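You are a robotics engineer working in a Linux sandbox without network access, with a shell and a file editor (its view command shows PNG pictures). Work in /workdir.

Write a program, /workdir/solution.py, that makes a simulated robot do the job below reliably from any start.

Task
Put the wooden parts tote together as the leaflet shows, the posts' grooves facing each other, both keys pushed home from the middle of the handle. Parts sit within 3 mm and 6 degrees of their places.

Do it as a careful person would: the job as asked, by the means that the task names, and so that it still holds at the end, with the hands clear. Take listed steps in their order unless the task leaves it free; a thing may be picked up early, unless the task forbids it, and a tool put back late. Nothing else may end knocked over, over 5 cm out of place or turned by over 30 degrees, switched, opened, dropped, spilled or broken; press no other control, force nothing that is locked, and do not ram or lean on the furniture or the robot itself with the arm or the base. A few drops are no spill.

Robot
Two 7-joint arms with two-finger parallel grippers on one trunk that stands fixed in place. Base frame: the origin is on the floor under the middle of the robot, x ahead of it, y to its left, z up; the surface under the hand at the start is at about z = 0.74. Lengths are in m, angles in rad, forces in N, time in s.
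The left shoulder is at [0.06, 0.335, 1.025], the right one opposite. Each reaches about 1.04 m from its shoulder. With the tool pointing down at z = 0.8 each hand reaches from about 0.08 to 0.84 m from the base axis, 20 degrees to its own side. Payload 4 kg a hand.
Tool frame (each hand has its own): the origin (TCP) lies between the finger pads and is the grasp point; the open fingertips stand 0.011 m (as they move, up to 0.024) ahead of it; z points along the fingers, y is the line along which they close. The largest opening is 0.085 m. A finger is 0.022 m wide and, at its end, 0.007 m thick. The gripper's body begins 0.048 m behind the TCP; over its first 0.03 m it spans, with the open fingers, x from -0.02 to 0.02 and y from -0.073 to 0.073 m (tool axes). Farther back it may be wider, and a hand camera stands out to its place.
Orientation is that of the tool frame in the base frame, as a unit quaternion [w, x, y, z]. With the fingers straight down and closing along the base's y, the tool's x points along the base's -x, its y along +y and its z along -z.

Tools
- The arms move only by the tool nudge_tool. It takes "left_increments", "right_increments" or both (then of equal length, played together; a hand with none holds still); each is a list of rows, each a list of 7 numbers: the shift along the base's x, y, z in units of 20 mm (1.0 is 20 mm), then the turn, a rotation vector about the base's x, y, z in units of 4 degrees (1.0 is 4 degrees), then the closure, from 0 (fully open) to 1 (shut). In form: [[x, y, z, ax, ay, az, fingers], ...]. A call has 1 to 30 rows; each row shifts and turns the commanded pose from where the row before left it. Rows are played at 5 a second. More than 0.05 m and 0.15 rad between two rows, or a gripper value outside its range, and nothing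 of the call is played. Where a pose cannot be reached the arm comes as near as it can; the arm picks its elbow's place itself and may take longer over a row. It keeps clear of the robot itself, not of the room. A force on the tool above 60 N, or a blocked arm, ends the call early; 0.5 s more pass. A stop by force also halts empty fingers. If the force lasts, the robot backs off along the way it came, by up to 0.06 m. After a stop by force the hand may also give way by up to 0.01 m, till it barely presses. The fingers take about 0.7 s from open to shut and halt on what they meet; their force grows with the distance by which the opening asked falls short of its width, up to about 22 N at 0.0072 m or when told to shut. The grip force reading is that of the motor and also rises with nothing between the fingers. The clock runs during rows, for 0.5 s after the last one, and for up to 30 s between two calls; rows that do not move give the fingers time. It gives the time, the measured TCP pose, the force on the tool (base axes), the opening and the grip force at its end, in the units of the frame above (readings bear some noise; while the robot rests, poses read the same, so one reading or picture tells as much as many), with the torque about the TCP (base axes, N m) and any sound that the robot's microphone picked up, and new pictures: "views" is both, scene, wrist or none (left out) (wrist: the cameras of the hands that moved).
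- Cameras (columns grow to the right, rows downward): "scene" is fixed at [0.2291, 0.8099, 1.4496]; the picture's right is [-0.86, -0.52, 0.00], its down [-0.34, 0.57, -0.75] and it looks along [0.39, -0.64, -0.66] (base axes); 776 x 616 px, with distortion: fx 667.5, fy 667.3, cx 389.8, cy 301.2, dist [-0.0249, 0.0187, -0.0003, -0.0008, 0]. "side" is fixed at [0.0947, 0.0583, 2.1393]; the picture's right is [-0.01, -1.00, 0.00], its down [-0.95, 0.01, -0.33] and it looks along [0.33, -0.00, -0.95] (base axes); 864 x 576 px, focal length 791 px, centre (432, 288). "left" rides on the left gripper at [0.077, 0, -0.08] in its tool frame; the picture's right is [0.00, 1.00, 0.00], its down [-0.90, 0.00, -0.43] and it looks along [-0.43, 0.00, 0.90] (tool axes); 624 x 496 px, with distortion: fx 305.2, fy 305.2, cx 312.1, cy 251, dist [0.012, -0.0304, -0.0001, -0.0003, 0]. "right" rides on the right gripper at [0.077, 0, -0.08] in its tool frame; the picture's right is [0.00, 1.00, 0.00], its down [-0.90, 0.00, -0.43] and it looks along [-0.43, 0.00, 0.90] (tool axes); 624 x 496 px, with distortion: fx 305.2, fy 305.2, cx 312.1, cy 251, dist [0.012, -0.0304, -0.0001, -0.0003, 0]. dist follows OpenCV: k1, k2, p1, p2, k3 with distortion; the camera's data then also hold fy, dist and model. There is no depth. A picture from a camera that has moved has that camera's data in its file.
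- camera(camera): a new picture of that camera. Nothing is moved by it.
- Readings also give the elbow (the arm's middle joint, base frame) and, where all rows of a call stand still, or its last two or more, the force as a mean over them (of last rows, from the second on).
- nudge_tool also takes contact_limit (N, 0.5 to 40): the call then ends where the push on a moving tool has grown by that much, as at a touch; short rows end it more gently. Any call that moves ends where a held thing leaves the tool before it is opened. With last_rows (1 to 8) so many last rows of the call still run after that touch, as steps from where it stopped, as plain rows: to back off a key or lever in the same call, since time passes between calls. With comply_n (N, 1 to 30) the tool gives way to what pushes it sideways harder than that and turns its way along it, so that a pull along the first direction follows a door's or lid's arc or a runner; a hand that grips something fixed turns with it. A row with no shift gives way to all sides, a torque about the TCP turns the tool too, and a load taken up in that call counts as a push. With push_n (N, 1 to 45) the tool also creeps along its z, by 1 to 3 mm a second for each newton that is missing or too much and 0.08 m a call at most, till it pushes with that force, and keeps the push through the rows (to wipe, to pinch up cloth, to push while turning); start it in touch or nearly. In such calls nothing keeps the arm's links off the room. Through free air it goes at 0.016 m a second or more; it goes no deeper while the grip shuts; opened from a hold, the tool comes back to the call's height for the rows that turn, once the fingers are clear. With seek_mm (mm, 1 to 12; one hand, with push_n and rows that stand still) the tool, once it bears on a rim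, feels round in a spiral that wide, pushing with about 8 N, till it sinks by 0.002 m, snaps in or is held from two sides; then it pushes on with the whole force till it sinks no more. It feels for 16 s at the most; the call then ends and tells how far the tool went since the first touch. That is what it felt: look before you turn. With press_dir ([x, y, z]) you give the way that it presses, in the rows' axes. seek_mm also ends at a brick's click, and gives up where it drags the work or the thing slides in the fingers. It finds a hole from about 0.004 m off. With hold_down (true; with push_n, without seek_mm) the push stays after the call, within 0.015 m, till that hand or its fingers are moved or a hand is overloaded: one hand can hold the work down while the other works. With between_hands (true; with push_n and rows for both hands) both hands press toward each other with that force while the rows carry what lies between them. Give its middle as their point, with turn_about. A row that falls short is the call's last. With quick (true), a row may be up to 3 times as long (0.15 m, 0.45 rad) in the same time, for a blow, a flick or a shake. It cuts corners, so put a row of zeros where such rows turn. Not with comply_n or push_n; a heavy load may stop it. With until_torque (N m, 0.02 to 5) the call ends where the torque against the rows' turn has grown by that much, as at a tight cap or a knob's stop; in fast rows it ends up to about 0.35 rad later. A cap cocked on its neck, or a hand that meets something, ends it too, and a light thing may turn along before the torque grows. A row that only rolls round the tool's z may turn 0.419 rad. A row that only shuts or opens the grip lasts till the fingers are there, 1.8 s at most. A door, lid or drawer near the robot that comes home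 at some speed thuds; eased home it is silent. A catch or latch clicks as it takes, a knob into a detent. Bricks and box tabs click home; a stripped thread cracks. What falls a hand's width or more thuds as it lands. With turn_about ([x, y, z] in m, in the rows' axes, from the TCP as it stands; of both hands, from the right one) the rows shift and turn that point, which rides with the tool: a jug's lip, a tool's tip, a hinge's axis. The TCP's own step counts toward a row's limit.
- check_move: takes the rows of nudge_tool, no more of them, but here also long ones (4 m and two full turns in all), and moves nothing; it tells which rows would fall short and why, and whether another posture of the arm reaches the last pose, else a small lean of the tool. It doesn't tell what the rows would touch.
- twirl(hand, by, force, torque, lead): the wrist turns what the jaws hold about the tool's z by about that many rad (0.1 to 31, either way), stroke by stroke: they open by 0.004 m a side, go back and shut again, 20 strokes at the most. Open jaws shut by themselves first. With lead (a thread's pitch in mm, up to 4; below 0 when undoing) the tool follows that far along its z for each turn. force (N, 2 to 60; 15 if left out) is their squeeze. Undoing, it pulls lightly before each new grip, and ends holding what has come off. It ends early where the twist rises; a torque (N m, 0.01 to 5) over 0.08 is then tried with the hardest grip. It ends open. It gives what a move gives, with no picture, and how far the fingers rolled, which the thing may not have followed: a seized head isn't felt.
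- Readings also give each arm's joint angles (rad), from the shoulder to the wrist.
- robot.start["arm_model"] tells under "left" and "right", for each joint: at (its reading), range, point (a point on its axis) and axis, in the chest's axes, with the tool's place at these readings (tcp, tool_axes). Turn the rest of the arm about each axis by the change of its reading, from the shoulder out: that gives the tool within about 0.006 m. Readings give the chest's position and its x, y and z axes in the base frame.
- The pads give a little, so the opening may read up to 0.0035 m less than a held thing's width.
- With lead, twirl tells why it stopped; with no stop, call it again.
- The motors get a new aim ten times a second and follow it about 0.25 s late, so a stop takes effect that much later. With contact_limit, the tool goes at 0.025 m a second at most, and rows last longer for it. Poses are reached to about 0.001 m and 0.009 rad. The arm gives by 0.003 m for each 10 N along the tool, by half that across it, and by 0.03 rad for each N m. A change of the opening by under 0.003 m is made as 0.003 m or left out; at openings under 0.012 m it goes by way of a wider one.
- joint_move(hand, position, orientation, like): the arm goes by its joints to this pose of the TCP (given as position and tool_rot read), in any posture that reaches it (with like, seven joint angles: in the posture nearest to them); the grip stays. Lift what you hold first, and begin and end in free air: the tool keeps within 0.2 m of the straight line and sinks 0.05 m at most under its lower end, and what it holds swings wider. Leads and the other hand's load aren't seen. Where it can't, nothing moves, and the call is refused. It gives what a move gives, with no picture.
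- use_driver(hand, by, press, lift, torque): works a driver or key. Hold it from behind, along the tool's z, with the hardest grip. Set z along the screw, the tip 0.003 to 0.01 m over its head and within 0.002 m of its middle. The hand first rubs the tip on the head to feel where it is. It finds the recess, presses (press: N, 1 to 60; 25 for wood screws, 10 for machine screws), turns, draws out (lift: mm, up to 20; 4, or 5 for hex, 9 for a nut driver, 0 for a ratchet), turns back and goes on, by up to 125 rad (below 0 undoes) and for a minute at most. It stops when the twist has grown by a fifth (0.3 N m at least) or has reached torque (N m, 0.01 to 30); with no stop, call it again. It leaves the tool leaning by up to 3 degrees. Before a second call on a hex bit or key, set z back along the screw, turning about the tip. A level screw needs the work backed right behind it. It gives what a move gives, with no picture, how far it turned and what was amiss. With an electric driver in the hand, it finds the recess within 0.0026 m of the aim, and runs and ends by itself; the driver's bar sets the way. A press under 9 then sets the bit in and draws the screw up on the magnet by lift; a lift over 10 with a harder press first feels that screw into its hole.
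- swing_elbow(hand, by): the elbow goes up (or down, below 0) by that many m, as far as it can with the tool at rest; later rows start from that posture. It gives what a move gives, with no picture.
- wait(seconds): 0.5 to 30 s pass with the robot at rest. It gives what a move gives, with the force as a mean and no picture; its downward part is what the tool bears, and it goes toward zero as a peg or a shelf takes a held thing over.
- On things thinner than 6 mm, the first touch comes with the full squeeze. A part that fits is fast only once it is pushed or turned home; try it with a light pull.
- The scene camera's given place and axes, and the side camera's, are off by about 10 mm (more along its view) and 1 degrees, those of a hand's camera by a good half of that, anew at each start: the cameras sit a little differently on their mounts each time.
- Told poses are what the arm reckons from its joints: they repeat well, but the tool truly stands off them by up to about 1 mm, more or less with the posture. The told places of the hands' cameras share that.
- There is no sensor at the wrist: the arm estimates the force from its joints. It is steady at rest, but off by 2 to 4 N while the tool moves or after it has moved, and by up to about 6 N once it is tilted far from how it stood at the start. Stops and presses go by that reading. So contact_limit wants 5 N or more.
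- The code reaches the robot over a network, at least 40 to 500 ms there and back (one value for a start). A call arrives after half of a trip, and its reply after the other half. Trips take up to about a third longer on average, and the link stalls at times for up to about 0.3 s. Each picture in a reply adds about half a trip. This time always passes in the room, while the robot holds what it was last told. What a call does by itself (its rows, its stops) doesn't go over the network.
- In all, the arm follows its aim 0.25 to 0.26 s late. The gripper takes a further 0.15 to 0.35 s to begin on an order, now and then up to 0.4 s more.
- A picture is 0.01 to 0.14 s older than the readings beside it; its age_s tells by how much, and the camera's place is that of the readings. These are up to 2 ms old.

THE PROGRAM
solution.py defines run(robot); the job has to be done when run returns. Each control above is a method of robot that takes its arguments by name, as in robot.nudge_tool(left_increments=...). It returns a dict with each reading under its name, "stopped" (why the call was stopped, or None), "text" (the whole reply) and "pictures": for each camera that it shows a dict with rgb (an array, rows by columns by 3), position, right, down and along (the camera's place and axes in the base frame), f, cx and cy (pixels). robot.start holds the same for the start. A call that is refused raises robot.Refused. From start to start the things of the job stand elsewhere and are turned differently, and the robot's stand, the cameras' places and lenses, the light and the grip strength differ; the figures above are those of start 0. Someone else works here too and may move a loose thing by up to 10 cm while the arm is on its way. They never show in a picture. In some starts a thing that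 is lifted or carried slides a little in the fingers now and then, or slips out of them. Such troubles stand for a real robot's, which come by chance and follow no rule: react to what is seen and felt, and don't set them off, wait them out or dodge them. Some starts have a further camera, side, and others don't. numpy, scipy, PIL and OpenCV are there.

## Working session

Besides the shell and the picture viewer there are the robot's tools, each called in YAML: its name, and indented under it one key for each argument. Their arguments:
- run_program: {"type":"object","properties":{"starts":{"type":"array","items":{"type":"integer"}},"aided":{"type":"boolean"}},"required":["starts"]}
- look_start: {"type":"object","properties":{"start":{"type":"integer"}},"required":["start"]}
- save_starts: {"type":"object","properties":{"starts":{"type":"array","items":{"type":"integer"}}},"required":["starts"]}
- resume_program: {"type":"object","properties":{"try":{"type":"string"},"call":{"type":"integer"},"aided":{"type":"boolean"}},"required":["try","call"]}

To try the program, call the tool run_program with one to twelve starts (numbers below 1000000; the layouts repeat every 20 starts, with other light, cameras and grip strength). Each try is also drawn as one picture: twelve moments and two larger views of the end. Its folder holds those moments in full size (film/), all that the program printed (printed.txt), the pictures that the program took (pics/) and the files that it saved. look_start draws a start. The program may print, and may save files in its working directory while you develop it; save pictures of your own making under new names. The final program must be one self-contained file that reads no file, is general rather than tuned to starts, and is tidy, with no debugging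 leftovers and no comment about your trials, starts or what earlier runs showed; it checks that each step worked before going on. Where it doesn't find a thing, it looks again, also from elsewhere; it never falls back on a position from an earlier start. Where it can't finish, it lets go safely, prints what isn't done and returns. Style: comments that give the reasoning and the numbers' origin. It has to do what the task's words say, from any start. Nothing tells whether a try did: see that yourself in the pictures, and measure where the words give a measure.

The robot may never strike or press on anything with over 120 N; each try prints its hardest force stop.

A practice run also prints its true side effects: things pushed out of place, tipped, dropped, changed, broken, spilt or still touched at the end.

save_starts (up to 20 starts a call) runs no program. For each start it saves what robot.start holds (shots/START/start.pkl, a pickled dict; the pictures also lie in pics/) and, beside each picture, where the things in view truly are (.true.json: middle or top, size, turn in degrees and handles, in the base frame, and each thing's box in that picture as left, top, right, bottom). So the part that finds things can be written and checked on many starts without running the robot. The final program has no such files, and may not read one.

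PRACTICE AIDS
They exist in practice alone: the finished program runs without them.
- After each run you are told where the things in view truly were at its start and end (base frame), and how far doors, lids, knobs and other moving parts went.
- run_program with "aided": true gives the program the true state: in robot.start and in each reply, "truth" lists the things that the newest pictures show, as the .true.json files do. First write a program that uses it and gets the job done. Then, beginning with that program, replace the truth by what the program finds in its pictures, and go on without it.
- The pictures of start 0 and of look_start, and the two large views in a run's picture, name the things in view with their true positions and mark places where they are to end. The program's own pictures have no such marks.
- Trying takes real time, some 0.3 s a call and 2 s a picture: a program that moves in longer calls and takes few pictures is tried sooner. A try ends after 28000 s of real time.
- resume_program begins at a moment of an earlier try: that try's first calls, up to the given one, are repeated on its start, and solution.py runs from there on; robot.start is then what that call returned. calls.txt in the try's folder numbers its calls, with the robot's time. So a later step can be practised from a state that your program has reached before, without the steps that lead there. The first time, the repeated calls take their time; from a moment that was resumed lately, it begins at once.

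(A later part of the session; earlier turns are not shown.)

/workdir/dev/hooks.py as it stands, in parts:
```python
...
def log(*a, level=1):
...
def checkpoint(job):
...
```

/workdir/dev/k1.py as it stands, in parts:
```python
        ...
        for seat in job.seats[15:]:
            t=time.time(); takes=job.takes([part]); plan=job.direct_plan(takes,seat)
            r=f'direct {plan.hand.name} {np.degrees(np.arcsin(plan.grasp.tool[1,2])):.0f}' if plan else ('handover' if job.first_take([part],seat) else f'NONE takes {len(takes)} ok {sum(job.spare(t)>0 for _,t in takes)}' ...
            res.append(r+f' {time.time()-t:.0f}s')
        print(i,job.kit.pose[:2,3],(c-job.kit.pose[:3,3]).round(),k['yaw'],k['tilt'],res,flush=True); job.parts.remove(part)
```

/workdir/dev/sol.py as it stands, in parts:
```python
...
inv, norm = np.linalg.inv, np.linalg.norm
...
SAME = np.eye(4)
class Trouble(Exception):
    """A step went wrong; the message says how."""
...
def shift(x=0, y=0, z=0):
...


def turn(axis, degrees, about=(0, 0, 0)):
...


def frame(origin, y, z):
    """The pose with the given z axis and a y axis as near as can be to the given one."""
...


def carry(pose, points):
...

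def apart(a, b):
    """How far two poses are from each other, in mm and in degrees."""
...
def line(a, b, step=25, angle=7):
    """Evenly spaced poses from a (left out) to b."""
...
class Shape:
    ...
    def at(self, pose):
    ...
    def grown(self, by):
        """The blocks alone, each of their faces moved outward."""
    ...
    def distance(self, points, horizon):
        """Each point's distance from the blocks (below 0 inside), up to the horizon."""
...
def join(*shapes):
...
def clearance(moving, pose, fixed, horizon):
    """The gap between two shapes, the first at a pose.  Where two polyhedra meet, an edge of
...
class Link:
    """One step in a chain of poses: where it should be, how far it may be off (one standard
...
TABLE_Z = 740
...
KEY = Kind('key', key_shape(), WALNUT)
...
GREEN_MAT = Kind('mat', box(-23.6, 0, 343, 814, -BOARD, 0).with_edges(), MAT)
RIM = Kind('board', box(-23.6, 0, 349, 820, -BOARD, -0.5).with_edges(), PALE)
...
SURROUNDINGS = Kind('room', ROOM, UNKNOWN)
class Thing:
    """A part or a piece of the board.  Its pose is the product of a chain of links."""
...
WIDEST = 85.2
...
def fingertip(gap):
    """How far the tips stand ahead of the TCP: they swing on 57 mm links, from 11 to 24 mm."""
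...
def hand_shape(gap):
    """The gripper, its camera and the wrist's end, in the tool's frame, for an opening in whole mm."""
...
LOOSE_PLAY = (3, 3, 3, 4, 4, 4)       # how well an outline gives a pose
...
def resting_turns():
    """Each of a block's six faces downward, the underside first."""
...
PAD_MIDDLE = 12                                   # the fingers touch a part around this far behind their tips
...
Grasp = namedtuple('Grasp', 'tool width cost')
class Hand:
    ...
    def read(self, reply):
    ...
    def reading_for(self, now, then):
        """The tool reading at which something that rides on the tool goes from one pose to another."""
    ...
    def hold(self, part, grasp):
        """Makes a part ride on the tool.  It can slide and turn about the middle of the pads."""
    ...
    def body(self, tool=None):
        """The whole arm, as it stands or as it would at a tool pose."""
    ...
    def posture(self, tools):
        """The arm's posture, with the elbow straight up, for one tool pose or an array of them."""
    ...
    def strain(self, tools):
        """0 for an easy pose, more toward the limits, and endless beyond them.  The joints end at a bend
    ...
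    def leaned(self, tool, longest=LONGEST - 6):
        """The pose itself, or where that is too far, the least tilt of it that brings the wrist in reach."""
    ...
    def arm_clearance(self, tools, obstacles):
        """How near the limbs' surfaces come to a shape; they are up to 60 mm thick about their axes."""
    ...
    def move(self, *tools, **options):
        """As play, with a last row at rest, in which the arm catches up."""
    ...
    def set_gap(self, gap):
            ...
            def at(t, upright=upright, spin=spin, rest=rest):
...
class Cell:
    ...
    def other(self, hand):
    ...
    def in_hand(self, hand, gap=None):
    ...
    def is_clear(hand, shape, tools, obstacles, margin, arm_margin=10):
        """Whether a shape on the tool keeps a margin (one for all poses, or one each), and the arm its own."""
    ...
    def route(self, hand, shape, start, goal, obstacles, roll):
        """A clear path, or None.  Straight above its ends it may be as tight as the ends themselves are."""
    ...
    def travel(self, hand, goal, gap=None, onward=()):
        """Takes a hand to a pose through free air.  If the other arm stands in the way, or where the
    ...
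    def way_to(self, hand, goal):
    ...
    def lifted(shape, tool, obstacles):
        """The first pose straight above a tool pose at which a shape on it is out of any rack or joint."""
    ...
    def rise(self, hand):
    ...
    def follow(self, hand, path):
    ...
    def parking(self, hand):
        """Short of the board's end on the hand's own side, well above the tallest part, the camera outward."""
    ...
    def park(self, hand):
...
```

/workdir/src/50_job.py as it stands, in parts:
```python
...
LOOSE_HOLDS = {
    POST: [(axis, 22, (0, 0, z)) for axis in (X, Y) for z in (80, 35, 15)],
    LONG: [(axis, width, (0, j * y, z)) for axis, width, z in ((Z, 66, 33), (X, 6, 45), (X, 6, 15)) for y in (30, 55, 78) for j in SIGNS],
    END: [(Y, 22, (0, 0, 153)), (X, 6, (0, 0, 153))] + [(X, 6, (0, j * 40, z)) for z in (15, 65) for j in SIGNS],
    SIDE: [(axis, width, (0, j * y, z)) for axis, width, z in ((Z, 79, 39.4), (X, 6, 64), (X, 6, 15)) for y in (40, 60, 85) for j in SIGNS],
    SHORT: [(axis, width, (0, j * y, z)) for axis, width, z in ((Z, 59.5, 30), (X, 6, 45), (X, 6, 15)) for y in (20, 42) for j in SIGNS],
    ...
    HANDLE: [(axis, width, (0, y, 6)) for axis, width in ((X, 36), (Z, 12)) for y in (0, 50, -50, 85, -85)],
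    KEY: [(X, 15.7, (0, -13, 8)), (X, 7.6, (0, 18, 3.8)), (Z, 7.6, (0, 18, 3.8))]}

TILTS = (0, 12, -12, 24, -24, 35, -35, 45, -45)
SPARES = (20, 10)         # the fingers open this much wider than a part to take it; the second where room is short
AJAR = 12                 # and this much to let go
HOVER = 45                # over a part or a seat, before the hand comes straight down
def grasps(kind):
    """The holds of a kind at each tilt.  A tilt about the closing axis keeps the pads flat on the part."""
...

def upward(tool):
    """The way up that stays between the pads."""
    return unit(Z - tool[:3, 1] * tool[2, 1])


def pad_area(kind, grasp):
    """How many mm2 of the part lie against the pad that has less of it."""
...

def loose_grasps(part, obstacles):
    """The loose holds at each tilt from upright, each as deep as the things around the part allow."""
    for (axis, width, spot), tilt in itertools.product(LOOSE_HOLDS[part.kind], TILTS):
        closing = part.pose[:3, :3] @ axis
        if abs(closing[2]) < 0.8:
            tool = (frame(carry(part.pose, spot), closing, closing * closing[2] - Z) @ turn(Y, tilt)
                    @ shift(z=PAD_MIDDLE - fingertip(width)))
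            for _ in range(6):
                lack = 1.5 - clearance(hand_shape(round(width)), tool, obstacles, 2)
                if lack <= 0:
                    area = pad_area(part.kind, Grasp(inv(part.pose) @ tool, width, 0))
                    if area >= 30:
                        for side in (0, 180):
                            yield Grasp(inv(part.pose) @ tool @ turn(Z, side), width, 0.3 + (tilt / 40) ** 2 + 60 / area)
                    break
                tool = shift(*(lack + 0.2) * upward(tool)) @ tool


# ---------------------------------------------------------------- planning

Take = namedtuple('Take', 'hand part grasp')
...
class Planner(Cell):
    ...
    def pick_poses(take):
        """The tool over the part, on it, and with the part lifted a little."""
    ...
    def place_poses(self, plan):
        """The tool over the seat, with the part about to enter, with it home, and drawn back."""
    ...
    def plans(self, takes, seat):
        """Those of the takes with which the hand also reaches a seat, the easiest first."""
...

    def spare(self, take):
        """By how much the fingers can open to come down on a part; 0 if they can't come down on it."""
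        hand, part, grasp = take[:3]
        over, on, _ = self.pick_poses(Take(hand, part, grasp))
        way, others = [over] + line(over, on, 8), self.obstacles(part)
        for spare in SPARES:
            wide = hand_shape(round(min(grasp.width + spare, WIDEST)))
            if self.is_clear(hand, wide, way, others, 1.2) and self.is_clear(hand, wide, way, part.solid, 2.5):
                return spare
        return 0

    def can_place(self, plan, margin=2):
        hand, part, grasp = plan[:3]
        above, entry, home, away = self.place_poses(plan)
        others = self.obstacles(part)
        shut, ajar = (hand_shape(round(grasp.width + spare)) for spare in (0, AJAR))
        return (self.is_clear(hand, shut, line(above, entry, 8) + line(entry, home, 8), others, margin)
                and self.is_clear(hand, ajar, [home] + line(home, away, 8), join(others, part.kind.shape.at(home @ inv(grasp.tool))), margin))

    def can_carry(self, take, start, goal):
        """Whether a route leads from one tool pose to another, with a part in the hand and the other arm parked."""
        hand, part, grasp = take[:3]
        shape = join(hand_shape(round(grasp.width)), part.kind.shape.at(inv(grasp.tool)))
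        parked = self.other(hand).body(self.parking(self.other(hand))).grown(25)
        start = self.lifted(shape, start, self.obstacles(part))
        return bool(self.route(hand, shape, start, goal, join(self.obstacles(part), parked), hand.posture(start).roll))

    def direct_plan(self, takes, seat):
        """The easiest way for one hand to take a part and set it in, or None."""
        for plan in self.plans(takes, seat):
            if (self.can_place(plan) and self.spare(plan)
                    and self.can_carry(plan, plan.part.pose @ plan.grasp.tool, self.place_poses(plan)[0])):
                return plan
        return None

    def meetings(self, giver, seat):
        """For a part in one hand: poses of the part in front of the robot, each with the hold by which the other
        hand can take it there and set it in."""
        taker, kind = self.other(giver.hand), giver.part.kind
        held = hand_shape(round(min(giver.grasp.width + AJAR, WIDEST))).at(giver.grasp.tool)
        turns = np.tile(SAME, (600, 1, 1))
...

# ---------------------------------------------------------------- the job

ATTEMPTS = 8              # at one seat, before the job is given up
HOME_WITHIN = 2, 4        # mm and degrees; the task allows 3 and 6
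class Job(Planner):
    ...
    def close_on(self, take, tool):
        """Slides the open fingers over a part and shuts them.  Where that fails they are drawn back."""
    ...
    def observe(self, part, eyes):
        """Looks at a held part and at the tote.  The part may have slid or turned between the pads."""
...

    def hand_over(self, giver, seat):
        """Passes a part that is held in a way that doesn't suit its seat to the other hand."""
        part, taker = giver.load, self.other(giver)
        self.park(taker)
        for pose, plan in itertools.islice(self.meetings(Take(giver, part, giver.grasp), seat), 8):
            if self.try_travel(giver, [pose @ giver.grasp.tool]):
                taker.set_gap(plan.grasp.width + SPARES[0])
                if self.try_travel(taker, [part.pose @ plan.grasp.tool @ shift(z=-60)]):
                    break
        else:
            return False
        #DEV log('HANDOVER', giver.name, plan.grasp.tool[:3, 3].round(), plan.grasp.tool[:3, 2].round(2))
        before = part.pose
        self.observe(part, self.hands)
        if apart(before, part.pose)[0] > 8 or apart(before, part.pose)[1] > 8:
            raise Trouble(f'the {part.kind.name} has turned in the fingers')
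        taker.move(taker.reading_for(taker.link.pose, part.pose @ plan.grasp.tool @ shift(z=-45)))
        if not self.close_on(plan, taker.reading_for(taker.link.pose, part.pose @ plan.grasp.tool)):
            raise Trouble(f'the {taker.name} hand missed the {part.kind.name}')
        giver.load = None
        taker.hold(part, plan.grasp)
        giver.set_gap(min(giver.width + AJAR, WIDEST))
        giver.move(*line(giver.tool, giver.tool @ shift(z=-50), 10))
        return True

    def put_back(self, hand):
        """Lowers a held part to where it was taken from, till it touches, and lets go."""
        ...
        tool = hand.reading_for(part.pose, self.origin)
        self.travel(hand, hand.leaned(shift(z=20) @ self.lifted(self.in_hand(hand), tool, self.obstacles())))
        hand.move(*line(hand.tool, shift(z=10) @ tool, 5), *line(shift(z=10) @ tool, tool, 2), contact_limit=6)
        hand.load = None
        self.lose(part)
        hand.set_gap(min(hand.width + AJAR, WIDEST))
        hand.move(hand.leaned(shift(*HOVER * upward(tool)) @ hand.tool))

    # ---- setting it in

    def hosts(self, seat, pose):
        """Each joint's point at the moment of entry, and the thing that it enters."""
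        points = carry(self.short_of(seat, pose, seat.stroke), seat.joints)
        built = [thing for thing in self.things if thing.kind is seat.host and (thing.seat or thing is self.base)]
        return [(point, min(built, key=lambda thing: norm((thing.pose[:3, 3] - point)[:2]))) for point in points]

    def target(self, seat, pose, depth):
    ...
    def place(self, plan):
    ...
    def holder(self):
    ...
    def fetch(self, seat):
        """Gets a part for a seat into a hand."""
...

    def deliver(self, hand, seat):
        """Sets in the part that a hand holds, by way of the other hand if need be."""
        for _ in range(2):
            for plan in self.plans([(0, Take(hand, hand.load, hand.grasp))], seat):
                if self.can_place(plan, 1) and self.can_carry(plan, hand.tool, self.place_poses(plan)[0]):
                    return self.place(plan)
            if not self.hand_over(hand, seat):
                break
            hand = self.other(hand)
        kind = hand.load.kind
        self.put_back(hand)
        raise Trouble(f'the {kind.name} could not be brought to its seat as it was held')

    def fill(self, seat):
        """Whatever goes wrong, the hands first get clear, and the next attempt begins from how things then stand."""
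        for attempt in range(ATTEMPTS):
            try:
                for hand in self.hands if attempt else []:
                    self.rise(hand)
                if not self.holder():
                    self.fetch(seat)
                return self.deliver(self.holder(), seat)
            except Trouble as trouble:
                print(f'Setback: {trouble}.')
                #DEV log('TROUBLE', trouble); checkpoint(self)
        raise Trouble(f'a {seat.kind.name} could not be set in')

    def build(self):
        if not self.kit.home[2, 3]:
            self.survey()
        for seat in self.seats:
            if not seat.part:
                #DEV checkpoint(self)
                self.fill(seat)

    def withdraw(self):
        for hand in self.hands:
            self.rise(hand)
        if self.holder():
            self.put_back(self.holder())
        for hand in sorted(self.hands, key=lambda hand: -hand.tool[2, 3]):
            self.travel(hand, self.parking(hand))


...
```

```bash
cd /workdir; python3 - <<'E'
p='/workdir/src/50_job.py'; s=open(p).read()
s=s.replace('''    KEY: [(X, 15.7, (0, -13, 8)), (X, 7.6, (0, 18, 3.8)), (Z, 7.6, (0, 18, 3.8))]}''','''    # A key can also be had by its shank, or by the part of its head that stands over the shank.
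    KEY: [(X, 15.7, (0, -13, 8)), (X, 15.7, (0, -4, 8)), (X, 7.6, (0, 18, 3.8)), (Z, 7.6, (0, 18, 3.8)),
          *((Y, 12.6, (x, -6.3, z)) for x, z in ((0, 12), (6, 12), (-6, 12), (0, 20)))]}''')
old=s[s.index("def loose_grasps"):s.index("# ---------------------------------------------------------------- planning")]
new='''def loose_grasps(part, others):
    """The loose holds at each tilt from upright, each as deep as the part and the things around it allow."""
    everything = join(others, part.solid)
    for (axis, width, spot), tilt in itertools.product(LOOSE_HOLDS[part.kind], TILTS):
        closing = part.pose[:3, :3] @ axis
        tool = frame(carry(part.pose, spot), closing, closing * closing[2] - Z) @ turn(Y, tilt) @ shift(z=PAD_MIDDLE - fingertip(width))
        for _ in range(9 if abs(closing[2]) < 0.8 else 0):
            lack = 1.3 - min(clearance(hand_shape(round(width)), tool, others, 2),
                             clearance(opened(width, SPARES[-1]), tool, everything, 2))
            if lack <= 0:
                area = pad_area(part.kind, Grasp(inv(part.pose) @ tool, width, 0))
                for side in (0, 180) if area >= 30 else ():
                    yield Grasp(inv(part.pose) @ tool @ turn(Z, side), width, 0.3 + (tilt / 40) ** 2 + 60 / area)
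                break
            tool = shift(*(lack + 0.3) * upward(tool)) @ tool


'''
s=s.replace(old,new)
s=s.replace('''def upward(tool):''','''def opened(width, spare):
    return hand_shape(round(min(width + spare, WIDEST)))


def upward(tool):''')
old=s[s.index("    def spare(self, take):"):s.index("# ---------------------------------------------------------------- the job")]
new='''    def spare(self, take):
        """By how much the fingers can open to come down on a part; 0 if they can't come down on it."""
        hand, part, grasp = take[:3]
        over, on, _ = self.pick_poses(Take(hand, part, grasp))
        way, everything = [over] + line(over, on, 8), join(self.obstacles(part), part.solid)
        return next((spare for spare in SPARES if self.is_clear(hand, opened(grasp.width, spare), way, everything, 1.2)), 0)

    def can_place(self, plan, margin=2):
        hand, part, grasp = plan[:3]
        above, entry, home, away = self.place_poses(plan)
        others, seated = self.obstacles(part), part.kind.shape.at(home @ inv(grasp.tool))
        return (self.is_clear(hand, opened(grasp.width, 0), line(above, entry, 8) + line(entry, home, 8), others, margin)
                and self.is_clear(hand, opened(grasp.width, AJAR), [home] + line(home, away, 8), join(others, seated), margin))

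    def can_carry(self, take, goal):
        """Whether a route leads from where a part now is to a tool pose, with the other arm parked."""
        hand, part, grasp = take[:3]
        shape = join(opened(grasp.width, 0), part.kind.shape.at(inv(grasp.tool)))
        parked = self.other(hand).body(self.parking(self.other(hand))).grown(25)
        start = self.lifted(shape, part.pose @ grasp.tool, self.obstacles(part))
        return bool(self.route(hand, shape, start, goal, join(self.obstacles(part), parked), hand.posture(start).roll))

    def placings(self, part, seat, hands):
        """The plans by which the hands could set a part in, once they had it."""
        takes = [(grasp.cost, Take(hand, part, grasp)) for hand in hands for grasp in grasps(part.kind)]
        return filter(self.can_place, self.plans(takes, seat))

    def meetings(self, take, placings):
        """Poses in front of the robot to which a part can be carried, each with a plan by which the other
        hand takes it over there and sets it in."""
        giver, part, grasp = take
        taker, held, obstacles = self.other(giver), opened(grasp.width, AJAR), self.obstacles(part)
        turns = np.tile(SAME, (600, 1, 1))
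        turns[:, :3, :3] = Rotation.random(len(turns), np.random.default_rng(0)).as_matrix()
        places = [shift(x, self.kit.pose[1, 3] + y, TABLE_Z + 330) for x in (400, 480) for y in (-100, 0, 100)]
        poses = np.concatenate([place @ turns @ shift(*-grasp.tool[:3, 3]) for place in places])
        giving = giver.strain(poses @ grasp.tool)
        for plan in placings:
            wide = opened(plan.grasp.width, SPARES[0])
            way = [plan.grasp.tool @ shift(z=-back) for back in range(0, 61, 10)]
            if plan.hand is taker and all(clearance(wide, tool, join(held.at(grasp.tool), part.kind.shape), 5) >= 5 for tool in way):
                strains = giving + np.maximum(*(taker.strain(poses @ tool) for tool in way[::6]))
                for k in np.argsort(strains)[:min(8, (strains < 1).sum())]:
                    gives, takes = poses[k] @ grasp.tool, [poses[k] @ tool for tool in way]
                    if (self.is_clear(giver, held, [gives], obstacles, 30) and self.is_clear(taker, wide, takes, obstacles, 30)
                            and taker.arm_clearance(takes, giver.body(gives)) > 30 and self.can_carry(take, gives)):
                        yield poses[k], plan
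                        break

    def stagings(self, take, placings, rest):
        """Poses on the bare mat, with a given side down, in which a key can be laid to be taken anew.  If it is
        upright, one of the placings must be able to take it from there."""
        hand, part, grasp = take
        if (rest @ grasp.tool)[2, 2] > -0.55:
            return
        obstacles = self.obstacles(part)
        spots = carry(self.kit.pose, [(x, y, 0) for x in range(-170, 121, 20) for y in range(-380, 381, 20)])
        # Nothing within 40 mm of a spot is as much as 7 mm high, so the fingers have room all round.
        standing = self.obstacles(part, *(thing for thing in self.board if thing.kind in (GREEN_MAT, RIM, SURROUNDINGS)))
        spots = spots[standing.distance(spots, 40) >= 40]
        lying = shift(z=0.5 - carry(rest, part.kind.shape.points)[:, 2].min()) @ rest
        poses = np.array([shift(*spot) @ turn(Z, yaw) @ lying for spot in spots for yaw in range(0, 360, 30)])

        def strains(arm, tool):
            return np.maximum(arm.strain(poses @ tool), arm.strain(shift(z=HOVER) @ poses @ tool))
        onward = np.array([strains(plan.hand, plan.grasp.tool) + 0.1 * rank for rank, plan in enumerate(placings)])
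        costs = strains(hand, grasp.tool) + (onward.min(0) if rest is SAME else strains(hand, inv(rest) @ turn(X, 180)))
        for k in np.argsort(costs)[:min(12, (costs < 3).sum())]:
            laid = Thing(part.kind, Link(poses[k]))
            tool = poses[k] @ grasp.tool
            if (all(self.is_clear(hand, opened(grasp.width, spare), [tool, shift(z=HOVER) @ tool], obstacles, 1) for spare in (0, AJAR))
                    and (rest is not SAME or self.spare(placings[onward[:, k].argmin()]._replace(part=laid)))
                    and self.can_carry(take, shift(z=HOVER) @ tool)):
                yield poses[k]

    def detours(self, takes, seat):
        """Where no hold serves both to take a part and to set it in: a take, a pose to carry the part to, and the
        plan of the hand that takes it over there, or None if it is laid down.  A key that isn't
        upright and can't be handed over is laid on its back or a side, to be turned farther next time."""
        takes = list(itertools.islice(takes, 40))
        if takes:
            placings = list(self.placings(takes[0].part, seat, self.hands))
            rests = resting_turns()[:4] if seat.kind is KEY and placings else []
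            for rest in rests[:1] + [None] + rests[1:]:
                for take in takes:
                    if rest is None:
                        yield from ((take, pose, plan) for pose, plan in self.meetings(take, placings))
                    else:
                        yield from ((take, pose, None) for pose in self.stagings(take, placings, rest))

    def first_take(self, parts, seat):
        """The easiest way to take one of the parts so that it can be set in, at once or by a detour; or None."""
        takes = self.takes(parts)
        for plan in self.plans(takes, seat):
            if self.can_place(plan) and self.spare(plan) and self.can_carry(plan, self.place_poses(plan)[0]):
                return Take(*plan[:3])
        return next((take for take, _, _ in self.detours((take for _, take in takes if self.spare(take)), seat)), None)


'''
s=s.replace(old,new)
old=s[s.index("    def hand_over"):s.index("    # ---- setting it in")]
new='''    def hand_over(self, giver, pose, plan):
        """Passes a part to the other hand, at a pose in front of the robot."""
        part, taker = giver.load, plan.hand
        #DEV log('HANDOVER', giver.name, plan.grasp.tool[:3, 3].round(), plan.grasp.tool[:3, 2].round(2))
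        self.park(taker)
        self.travel(giver, pose @ giver.grasp.tool)
        taker.set_gap(plan.grasp.width + SPARES[0])
        self.follow(taker, self.way_to(taker, part.pose @ plan.grasp.tool @ shift(z=-60)))
        self.observe(part, self.hands)
        if apart(pose, part.pose)[0] > 10 or apart(pose, part.pose)[1] > 8:
            raise Trouble(f'the {part.kind.name} has turned in the fingers')
        taker.move(taker.reading_for(taker.link.pose, part.pose @ plan.grasp.tool @ shift(z=-45)))
        if not self.close_on(plan, taker.reading_for(taker.link.pose, part.pose @ plan.grasp.tool)):
            raise Trouble(f'the {taker.name} hand missed the {part.kind.name}')
        giver.load = None
        taker.hold(part, plan.grasp)
        giver.set_gap(min(giver.width + AJAR, WIDEST))
        giver.move(*line(giver.tool, giver.tool @ shift(z=-50), 10))

    def lay_down(self, hand, pose):
        """Lowers a held part to a pose, or till it touches, and lets go."""
        part = hand.load
        #DEV log('LAY', hand.name, (inv(self.kit.pose) @ pose)[:3, 3].round(), 'up', pose[2, :3].round(2))
        tool = hand.reading_for(part.pose, pose)
        self.travel(hand, shift(z=HOVER - 6) @ self.lifted(self.in_hand(hand), tool, self.obstacles()))
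        hand.move(*line(hand.tool, shift(z=8) @ tool, 5), *line(shift(z=8) @ tool, tool, 2), contact_limit=6)
        hand.load = None
        part.links = self.kit, Link(inv(self.kit.pose) @ pose, LOOSE_PLAY)
        hand.set_gap(min(hand.width + AJAR, WIDEST))
        hand.move(hand.leaned(shift(*HOVER * upward(tool)) @ hand.tool))

'''
s=s.replace(old,new)
old=s[s.index("    def deliver"):s.index("    def build")]
new='''    def deliver(self, hand, seat):
        """Sets in the part that a hand holds, or else gets it a step nearer to that."""
        take = Take(hand, hand.load, hand.grasp)
        for plan in self.plans([(0, take)], seat):
            if self.can_place(plan, 1) and self.can_carry(plan, self.place_poses(plan)[0]):
                return self.place(plan)
        _, pose, plan = next(self.detours([take], seat), (take, self.origin, None))
        return self.hand_over(hand, pose, plan) if plan else self.lay_down(hand, pose)

    def fill(self, seat):
        """Whatever goes wrong, the hands first get clear, and the next attempt begins from how things then stand."""
        shaken = False
        for _ in range(ATTEMPTS):
            try:
                for hand in self.hands if shaken else []:
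                    self.rise(hand)
                shaken = False
                if not self.holder():
                    self.fetch(seat)
                self.deliver(self.holder(), seat)
            except Trouble as trouble:
                print(f'Setback: {trouble}.')
                shaken = True
                #DEV log('TROUBLE', trouble); checkpoint(self)
            if seat.part:
                return
        raise Trouble(f'a {seat.kind.name} could not be set in')

'''
s=s.replace(old,new).replace("self.put_back(self.holder())","self.lay_down(self.holder(), self.origin)").replace("ATTEMPTS = 8 ","ATTEMPTS = 10")
open(p,'w').write(s)
p='dev/k1.py'; s=open(p).read()
old=s[s.index("            t=time.time(); takes"):s.index("            res.append")]
new='''            t=time.time(); take=job.first_take([part],seat); r='NONE'
            if take:
                direct=any(job.can_place(p) for p in job.plans([(0,take)],seat))
                if direct: r=f'direct {take.hand.name} {np.degrees(np.arcsin(take.grasp.tool[1,2])):.0f}'
                else:
                    _,pose,plan=next(job.detours([take],seat)); r=f'{take.hand.name} w{take.grasp.width} '+('handover' if plan else f'lay {(pose[:2,3]-job.kit.pose[:2,3]).round()} up {pose[2,:3].round()}')
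'''
open(p,'w').write(s.replace(old,new))
E
cd dev; (timeout 570 python3 k1.py 0 1 3 5 6 7 8 10 11 > /tmp/m1.txt 2>&1 &  timeout 570 python3 k1.py 12 13 14 15 16 17 18 19 > /tmp/m2.txt 2>&1; wait); cat /tmp/m1.txt /tmp/m2.txt | sed 's/up \[0. 0. 1.\]//g; s/direct right//g' | cut -c1-200
```

```text
0 [615. 120.] [ -28. -351.    8.] 36.0 0 ['right w15.7 lay [-150. -120.]  2s', ' 0 1s']
0 [615. 120.] [-122. -439.   -6.] 36.0 0 ['right w15.7 lay [-150. -120.]  2s', ' 0 1s']
1 [615.  20.] [ -75. -271.    8.] -70.0 0 ['right w15.7 lay [-170.    0.]  2s', ' 0 1s']
1 [615.  20.] [ -29. -375.    8.] 0.0 0 ['right w15.7 lay [-170.    0.]  2s', ' 0 1s']
3 [615.  20.] [ -46. -332.    8.] -177.0 0 ['right w15.7 lay [-130.    0.]  2s', 'right w15.7 lay [-170.   20.]  2s']
3 [615.  20.] [-167. -430.   -6.] 45.0 0 ['right w15.7 lay [-170.    0.]  2s', ' 0 1s']
5 [565.  20.] [ -29. -315.    8.] 0.0 0 [' 0 1s', ' 0 1s']
5 [565.  20.] [-131. -432.   -6.] -94.0 0 ['right w15.7 lay [-170. -120.]  2s', 'right w15.7 lay [-170.  160.]  2s']
6 [615. 120.] [ -56. -294.    8.] -131.0 0 ['right w15.7 lay [-130. -120.]  2s', ' 0 1s']
6 [615. 120.] [ -54. -411.    8.] -45.0 0 ['right w15.7 lay [-150. -120.]  2s', ' 0 1s']
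7 [465. -30.] [ -29. -315.    8.] 0.0 0 [' 0 1s', ' 0 1s']
7 [465. -30.] [-113. -461.   -6.] 23.0 0 ['right w15.7 lay [-70. 260.]  9s', 'right w15.7 lay [-150. -120.]  2s']
8 [665.  20.] [ -29. -315.    8.] 0.0 0 ['right w15.7 lay [-170.    0.]  2s', ' 0 1s']
8 [665.  20.] [-171. -420.    3.] 139.0 31 ['right w12.6 lay [-170.    0.]  2s', ' -24 1s']
10 [615. -30.] [ -29. -315.    8.] 0.0 0 [' 0 1s', 'NONE 2s']
10 [615. -30.] [-163. -432.   -6.] 121.0 0 [' 0 1s', ' 0 1s']
11 [565. -30.] [ -67. -301.    8.] 56.0 0 [' 0 1s', ' 0 1s']
11 [565. -30.] [ -77. -419.   -6.] 4.0 0 ['right w12.6 lay [-170.    0.]  2s', 'right w12.6 lay [-170.  140.]  2s']
12 [565.  70.] [ -29. -315.    8.] 0.0 0 ['right w15.7 lay [-130. -120.]  3s', ' 0 1s']
12 [565.  70.] [ -29. -375.    8.] 0.0 0 ['right w15.7 lay [-130. -120.]  2s', ' 0 1s']
13 [465.  20.] [ -50. -304.    8.] 161.0 0 [' 0 1s', ' 0 1s']
13 [465.  20.] [ -88. -436.   -6.] -41.0 0 ['right w7.6 lay [-170.  120.]  2s', 'right w7.6 lay [ -70. -280.]  2s']
14 [515.  20.] [-176. -261.    8.] 14.0 0 ['right w15.7 lay [-150. -120.]  5s', 'NONE 2s']
14 [515.  20.] [-180. -377.    8.] 27.0 0 ['right w15.7 lay [-150. -120.]  2s', 'NONE 2s']
15 [665.  20.] [ -20. -340.    8.] -92.0 0 ['right w15.7 lay [-170.    0.]  2s', ' 0 1s']
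15 [665.  20.] [ -98. -457.   -6.] 33.0 0 ['right w15.7 lay [-170.    0.]  2s', ' 0 1s']
16 [615.  20.] [ -78. -271.    8.] -41.0 0 ['right w15.7 lay [-170.    0.]  2s', ' -12 1s']
16 [615.  20.] [-104. -424.   -6.] 32.0 0 ['right w15.7 lay [-150. -120.]  2s', 'right w15.7 lay [-170.  160.]  3s']
17 [465.  20.] [ -29. -315.    8.] 0.0 0 [' 0 1s', ' 0 1s']
17 [465.  20.] [-110. -430.   -6.] 171.0 0 ['right w12.6 lay [-170.  120.]  3s', 'right w12.6 lay [ -70. -280.]  3s']
18 [515.  70.] [ -51. -304.    8.] 178.0 0 ['right w15.7 lay [-130. -120.]  3s', ' 0 1s']
18 [515.  70.] [ -29. -375.    8.] 0.0 0 [' 0 1s', ' 0 1s']
19 [515.  70.] [-174. -304.    8.] 145.0 0 ['left w7.6 lay [ -70. -280.]  26s', 'right w7.6 lay [ -70. -280.]  19s']
19 [515.  70.] [-120. -417.   -1.] 28.0 90 ['right w12.6 lay [-130.  140.] up [-1.  0.  0.] 3s', 'right w12.6 lay [-130.  140.] up [-1.  0.  0.] 3s']
```

```bash
cd /workdir; ls -la . src dev runs | head -100; wc -l src/*.py
```

```text
.:
total 152
drwxr-xr-x  9 agent agent  4096 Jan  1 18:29 .
drwxr-xr-x 22 root  root   4096 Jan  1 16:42 ..
-rw-r--r--  1 agent agent   887 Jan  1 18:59 build.py
-rw-r--r--  1 agent agent   889 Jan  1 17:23 crop.py
drwxr-xr-x  2 agent agent  4096 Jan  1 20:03 dev
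-rw-r--r--  1 agent agent   984 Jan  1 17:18 dump2.py
-rw-r--r--  1 agent agent   766 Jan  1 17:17 dumpstarts.py
-rw-r--r--  1 agent agent  1650 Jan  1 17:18 lib0.py
-rw-r--r--  1 agent agent   676 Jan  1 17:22 mont.py
drwxr-xr-x  2 agent agent  4096 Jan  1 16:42 pics
drwxr-xr-x 11 agent agent  4096 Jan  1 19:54 runs
drwxr-xr-x 22 agent agent  4096 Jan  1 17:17 shots
-rw-r--r--  1 agent agent 83330 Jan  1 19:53 solution.py
drwxr-xr-x  2 agent agent  4096 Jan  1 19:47 src
drwxr-xr-x  3 agent agent  4096 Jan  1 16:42 start0
-rw-r--r--  1 agent agent   616 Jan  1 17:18 tri.py
drwxr-xr-x  2 agent agent  4096 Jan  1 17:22 v

dev:
total 244
drwxr-xr-x 2 agent agent   4096 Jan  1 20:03 .
drwxr-xr-x 9 agent agent   4096 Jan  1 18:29 ..
-rw-r--r-- 1 agent agent   1708 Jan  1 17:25 f1.py
-rw-r--r-- 1 agent agent    899 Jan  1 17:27 f2.py
-rw-r--r-- 1 agent agent    762 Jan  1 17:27 f3.py
-rw-r--r-- 1 agent agent   1492 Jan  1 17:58 f4.py
-rw-r--r-- 1 agent agent   7041 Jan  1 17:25 fit1.pkl
-rw-r--r-- 1 agent agent   7136 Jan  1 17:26 fit2.pkl
-rw-r--r-- 1 agent agent   7231 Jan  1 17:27 fit3.pkl
-rw-r--r-- 1 agent agent   4123 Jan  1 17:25 fitdims.py
-rw-r--r-- 1 agent agent    743 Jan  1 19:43 g1.py
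-rw-r--r-- 1 agent agent    964 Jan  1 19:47 g2.py
-rw-r--r-- 1 agent agent   1187 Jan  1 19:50 g3.py
-rw-r--r-- 1 agent agent   1023 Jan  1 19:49 g4.py
-rw-r--r-- 1 agent agent   1104 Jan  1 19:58 g5.py
-rw-r--r-- 1 agent agent   3189 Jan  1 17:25 geo.py
-rw-r--r-- 1 agent agent   2764 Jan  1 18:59 hooks.py
-rw-r--r-- 1 agent agent   1442 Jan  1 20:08 k1.py
-rw-r--r-- 1 agent agent   2708 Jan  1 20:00 mock.py
-rw-r--r-- 1 agent agent   2961 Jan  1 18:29 motiontest.py
-rw-r--r-- 1 agent agent   4133 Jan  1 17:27 pmodel.py
-rw-r--r-- 1 agent agent   1205 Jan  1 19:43 replay.py
-rw-r--r-- 1 agent agent 103430 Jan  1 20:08 sol.py
-rw-r--r-- 1 agent agent    537 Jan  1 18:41 starts.py
-rw-r--r-- 1 agent agent   1755 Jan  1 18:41 t1.py
-rw-r--r-- 1 agent agent   1048 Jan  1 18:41 t2.py
-rw-r--r-- 1 agent agent    843 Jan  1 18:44 t3.py
-rw-r--r-- 1 agent agent    618 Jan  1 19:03 t4.py
-rw-r--r-- 1 agent agent    774 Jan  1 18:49 t5.py
-rw-r--r-- 1 agent agent   1660 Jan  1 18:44 vis.py
-rw-r--r-- 1 agent agent   1091 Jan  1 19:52 x_near.py

runs:
total 44
drwxr-xr-x 11 agent agent 4096 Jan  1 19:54 .
drwxr-xr-x  9 agent agent 4096 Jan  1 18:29 ..
drwxr-xr-x  4 agent agent 4096 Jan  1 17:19 002_start4
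drwxr-xr-x  4 agent agent 4096 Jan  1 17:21 003_start9
drwxr-xr-x  4 agent agent 4096 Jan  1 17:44 004_start9
drwxr-xr-x  4 agent agent 4096 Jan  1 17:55 005_start9
drwxr-xr-x  4 agent agent 4096 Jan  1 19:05 006_start9
drwxr-xr-x  4 agent agent 4096 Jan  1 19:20 007_start1
drwxr-xr-x  4 agent agent 4096 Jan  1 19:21 007_start2
drwxr-xr-x  4 agent agent 4096 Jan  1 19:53 008_start1
drwxr-xr-x  4 agent agent 4096 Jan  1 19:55 009_start1

src:
total 120
drwxr-xr-x 2 agent agent  4096 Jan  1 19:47 .
drwxr-xr-x 9 agent agent  4096 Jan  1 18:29 ..
-rw-r--r-- 1 agent agent  7998 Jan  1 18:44 00_geometry.py
-rw-r--r-- 1 agent agent  7051 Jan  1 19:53 10_kit.py
-rw-r--r-- 1 agent agent 16891 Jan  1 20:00 20_vision.py
-rw-r--r-- 1 agent agent  9902 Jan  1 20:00 25_loose.py
-rw-r--r-- 1 agent agent 11933 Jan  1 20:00 30_arm.py
-rw-r--r-- 1 agent agent 17068 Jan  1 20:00 40_cell.py
-rw-r--r-- 1 agent agent 32712 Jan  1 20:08 50_job.py
   213 src/00_geometry.py
   143 src/10_kit.py
   321 src/20_vision.py
   162 src/25_loose.py
   213 src/30_arm.py
   310 src/40_cell.py
   584 src/50_job.py
  1946 total
```

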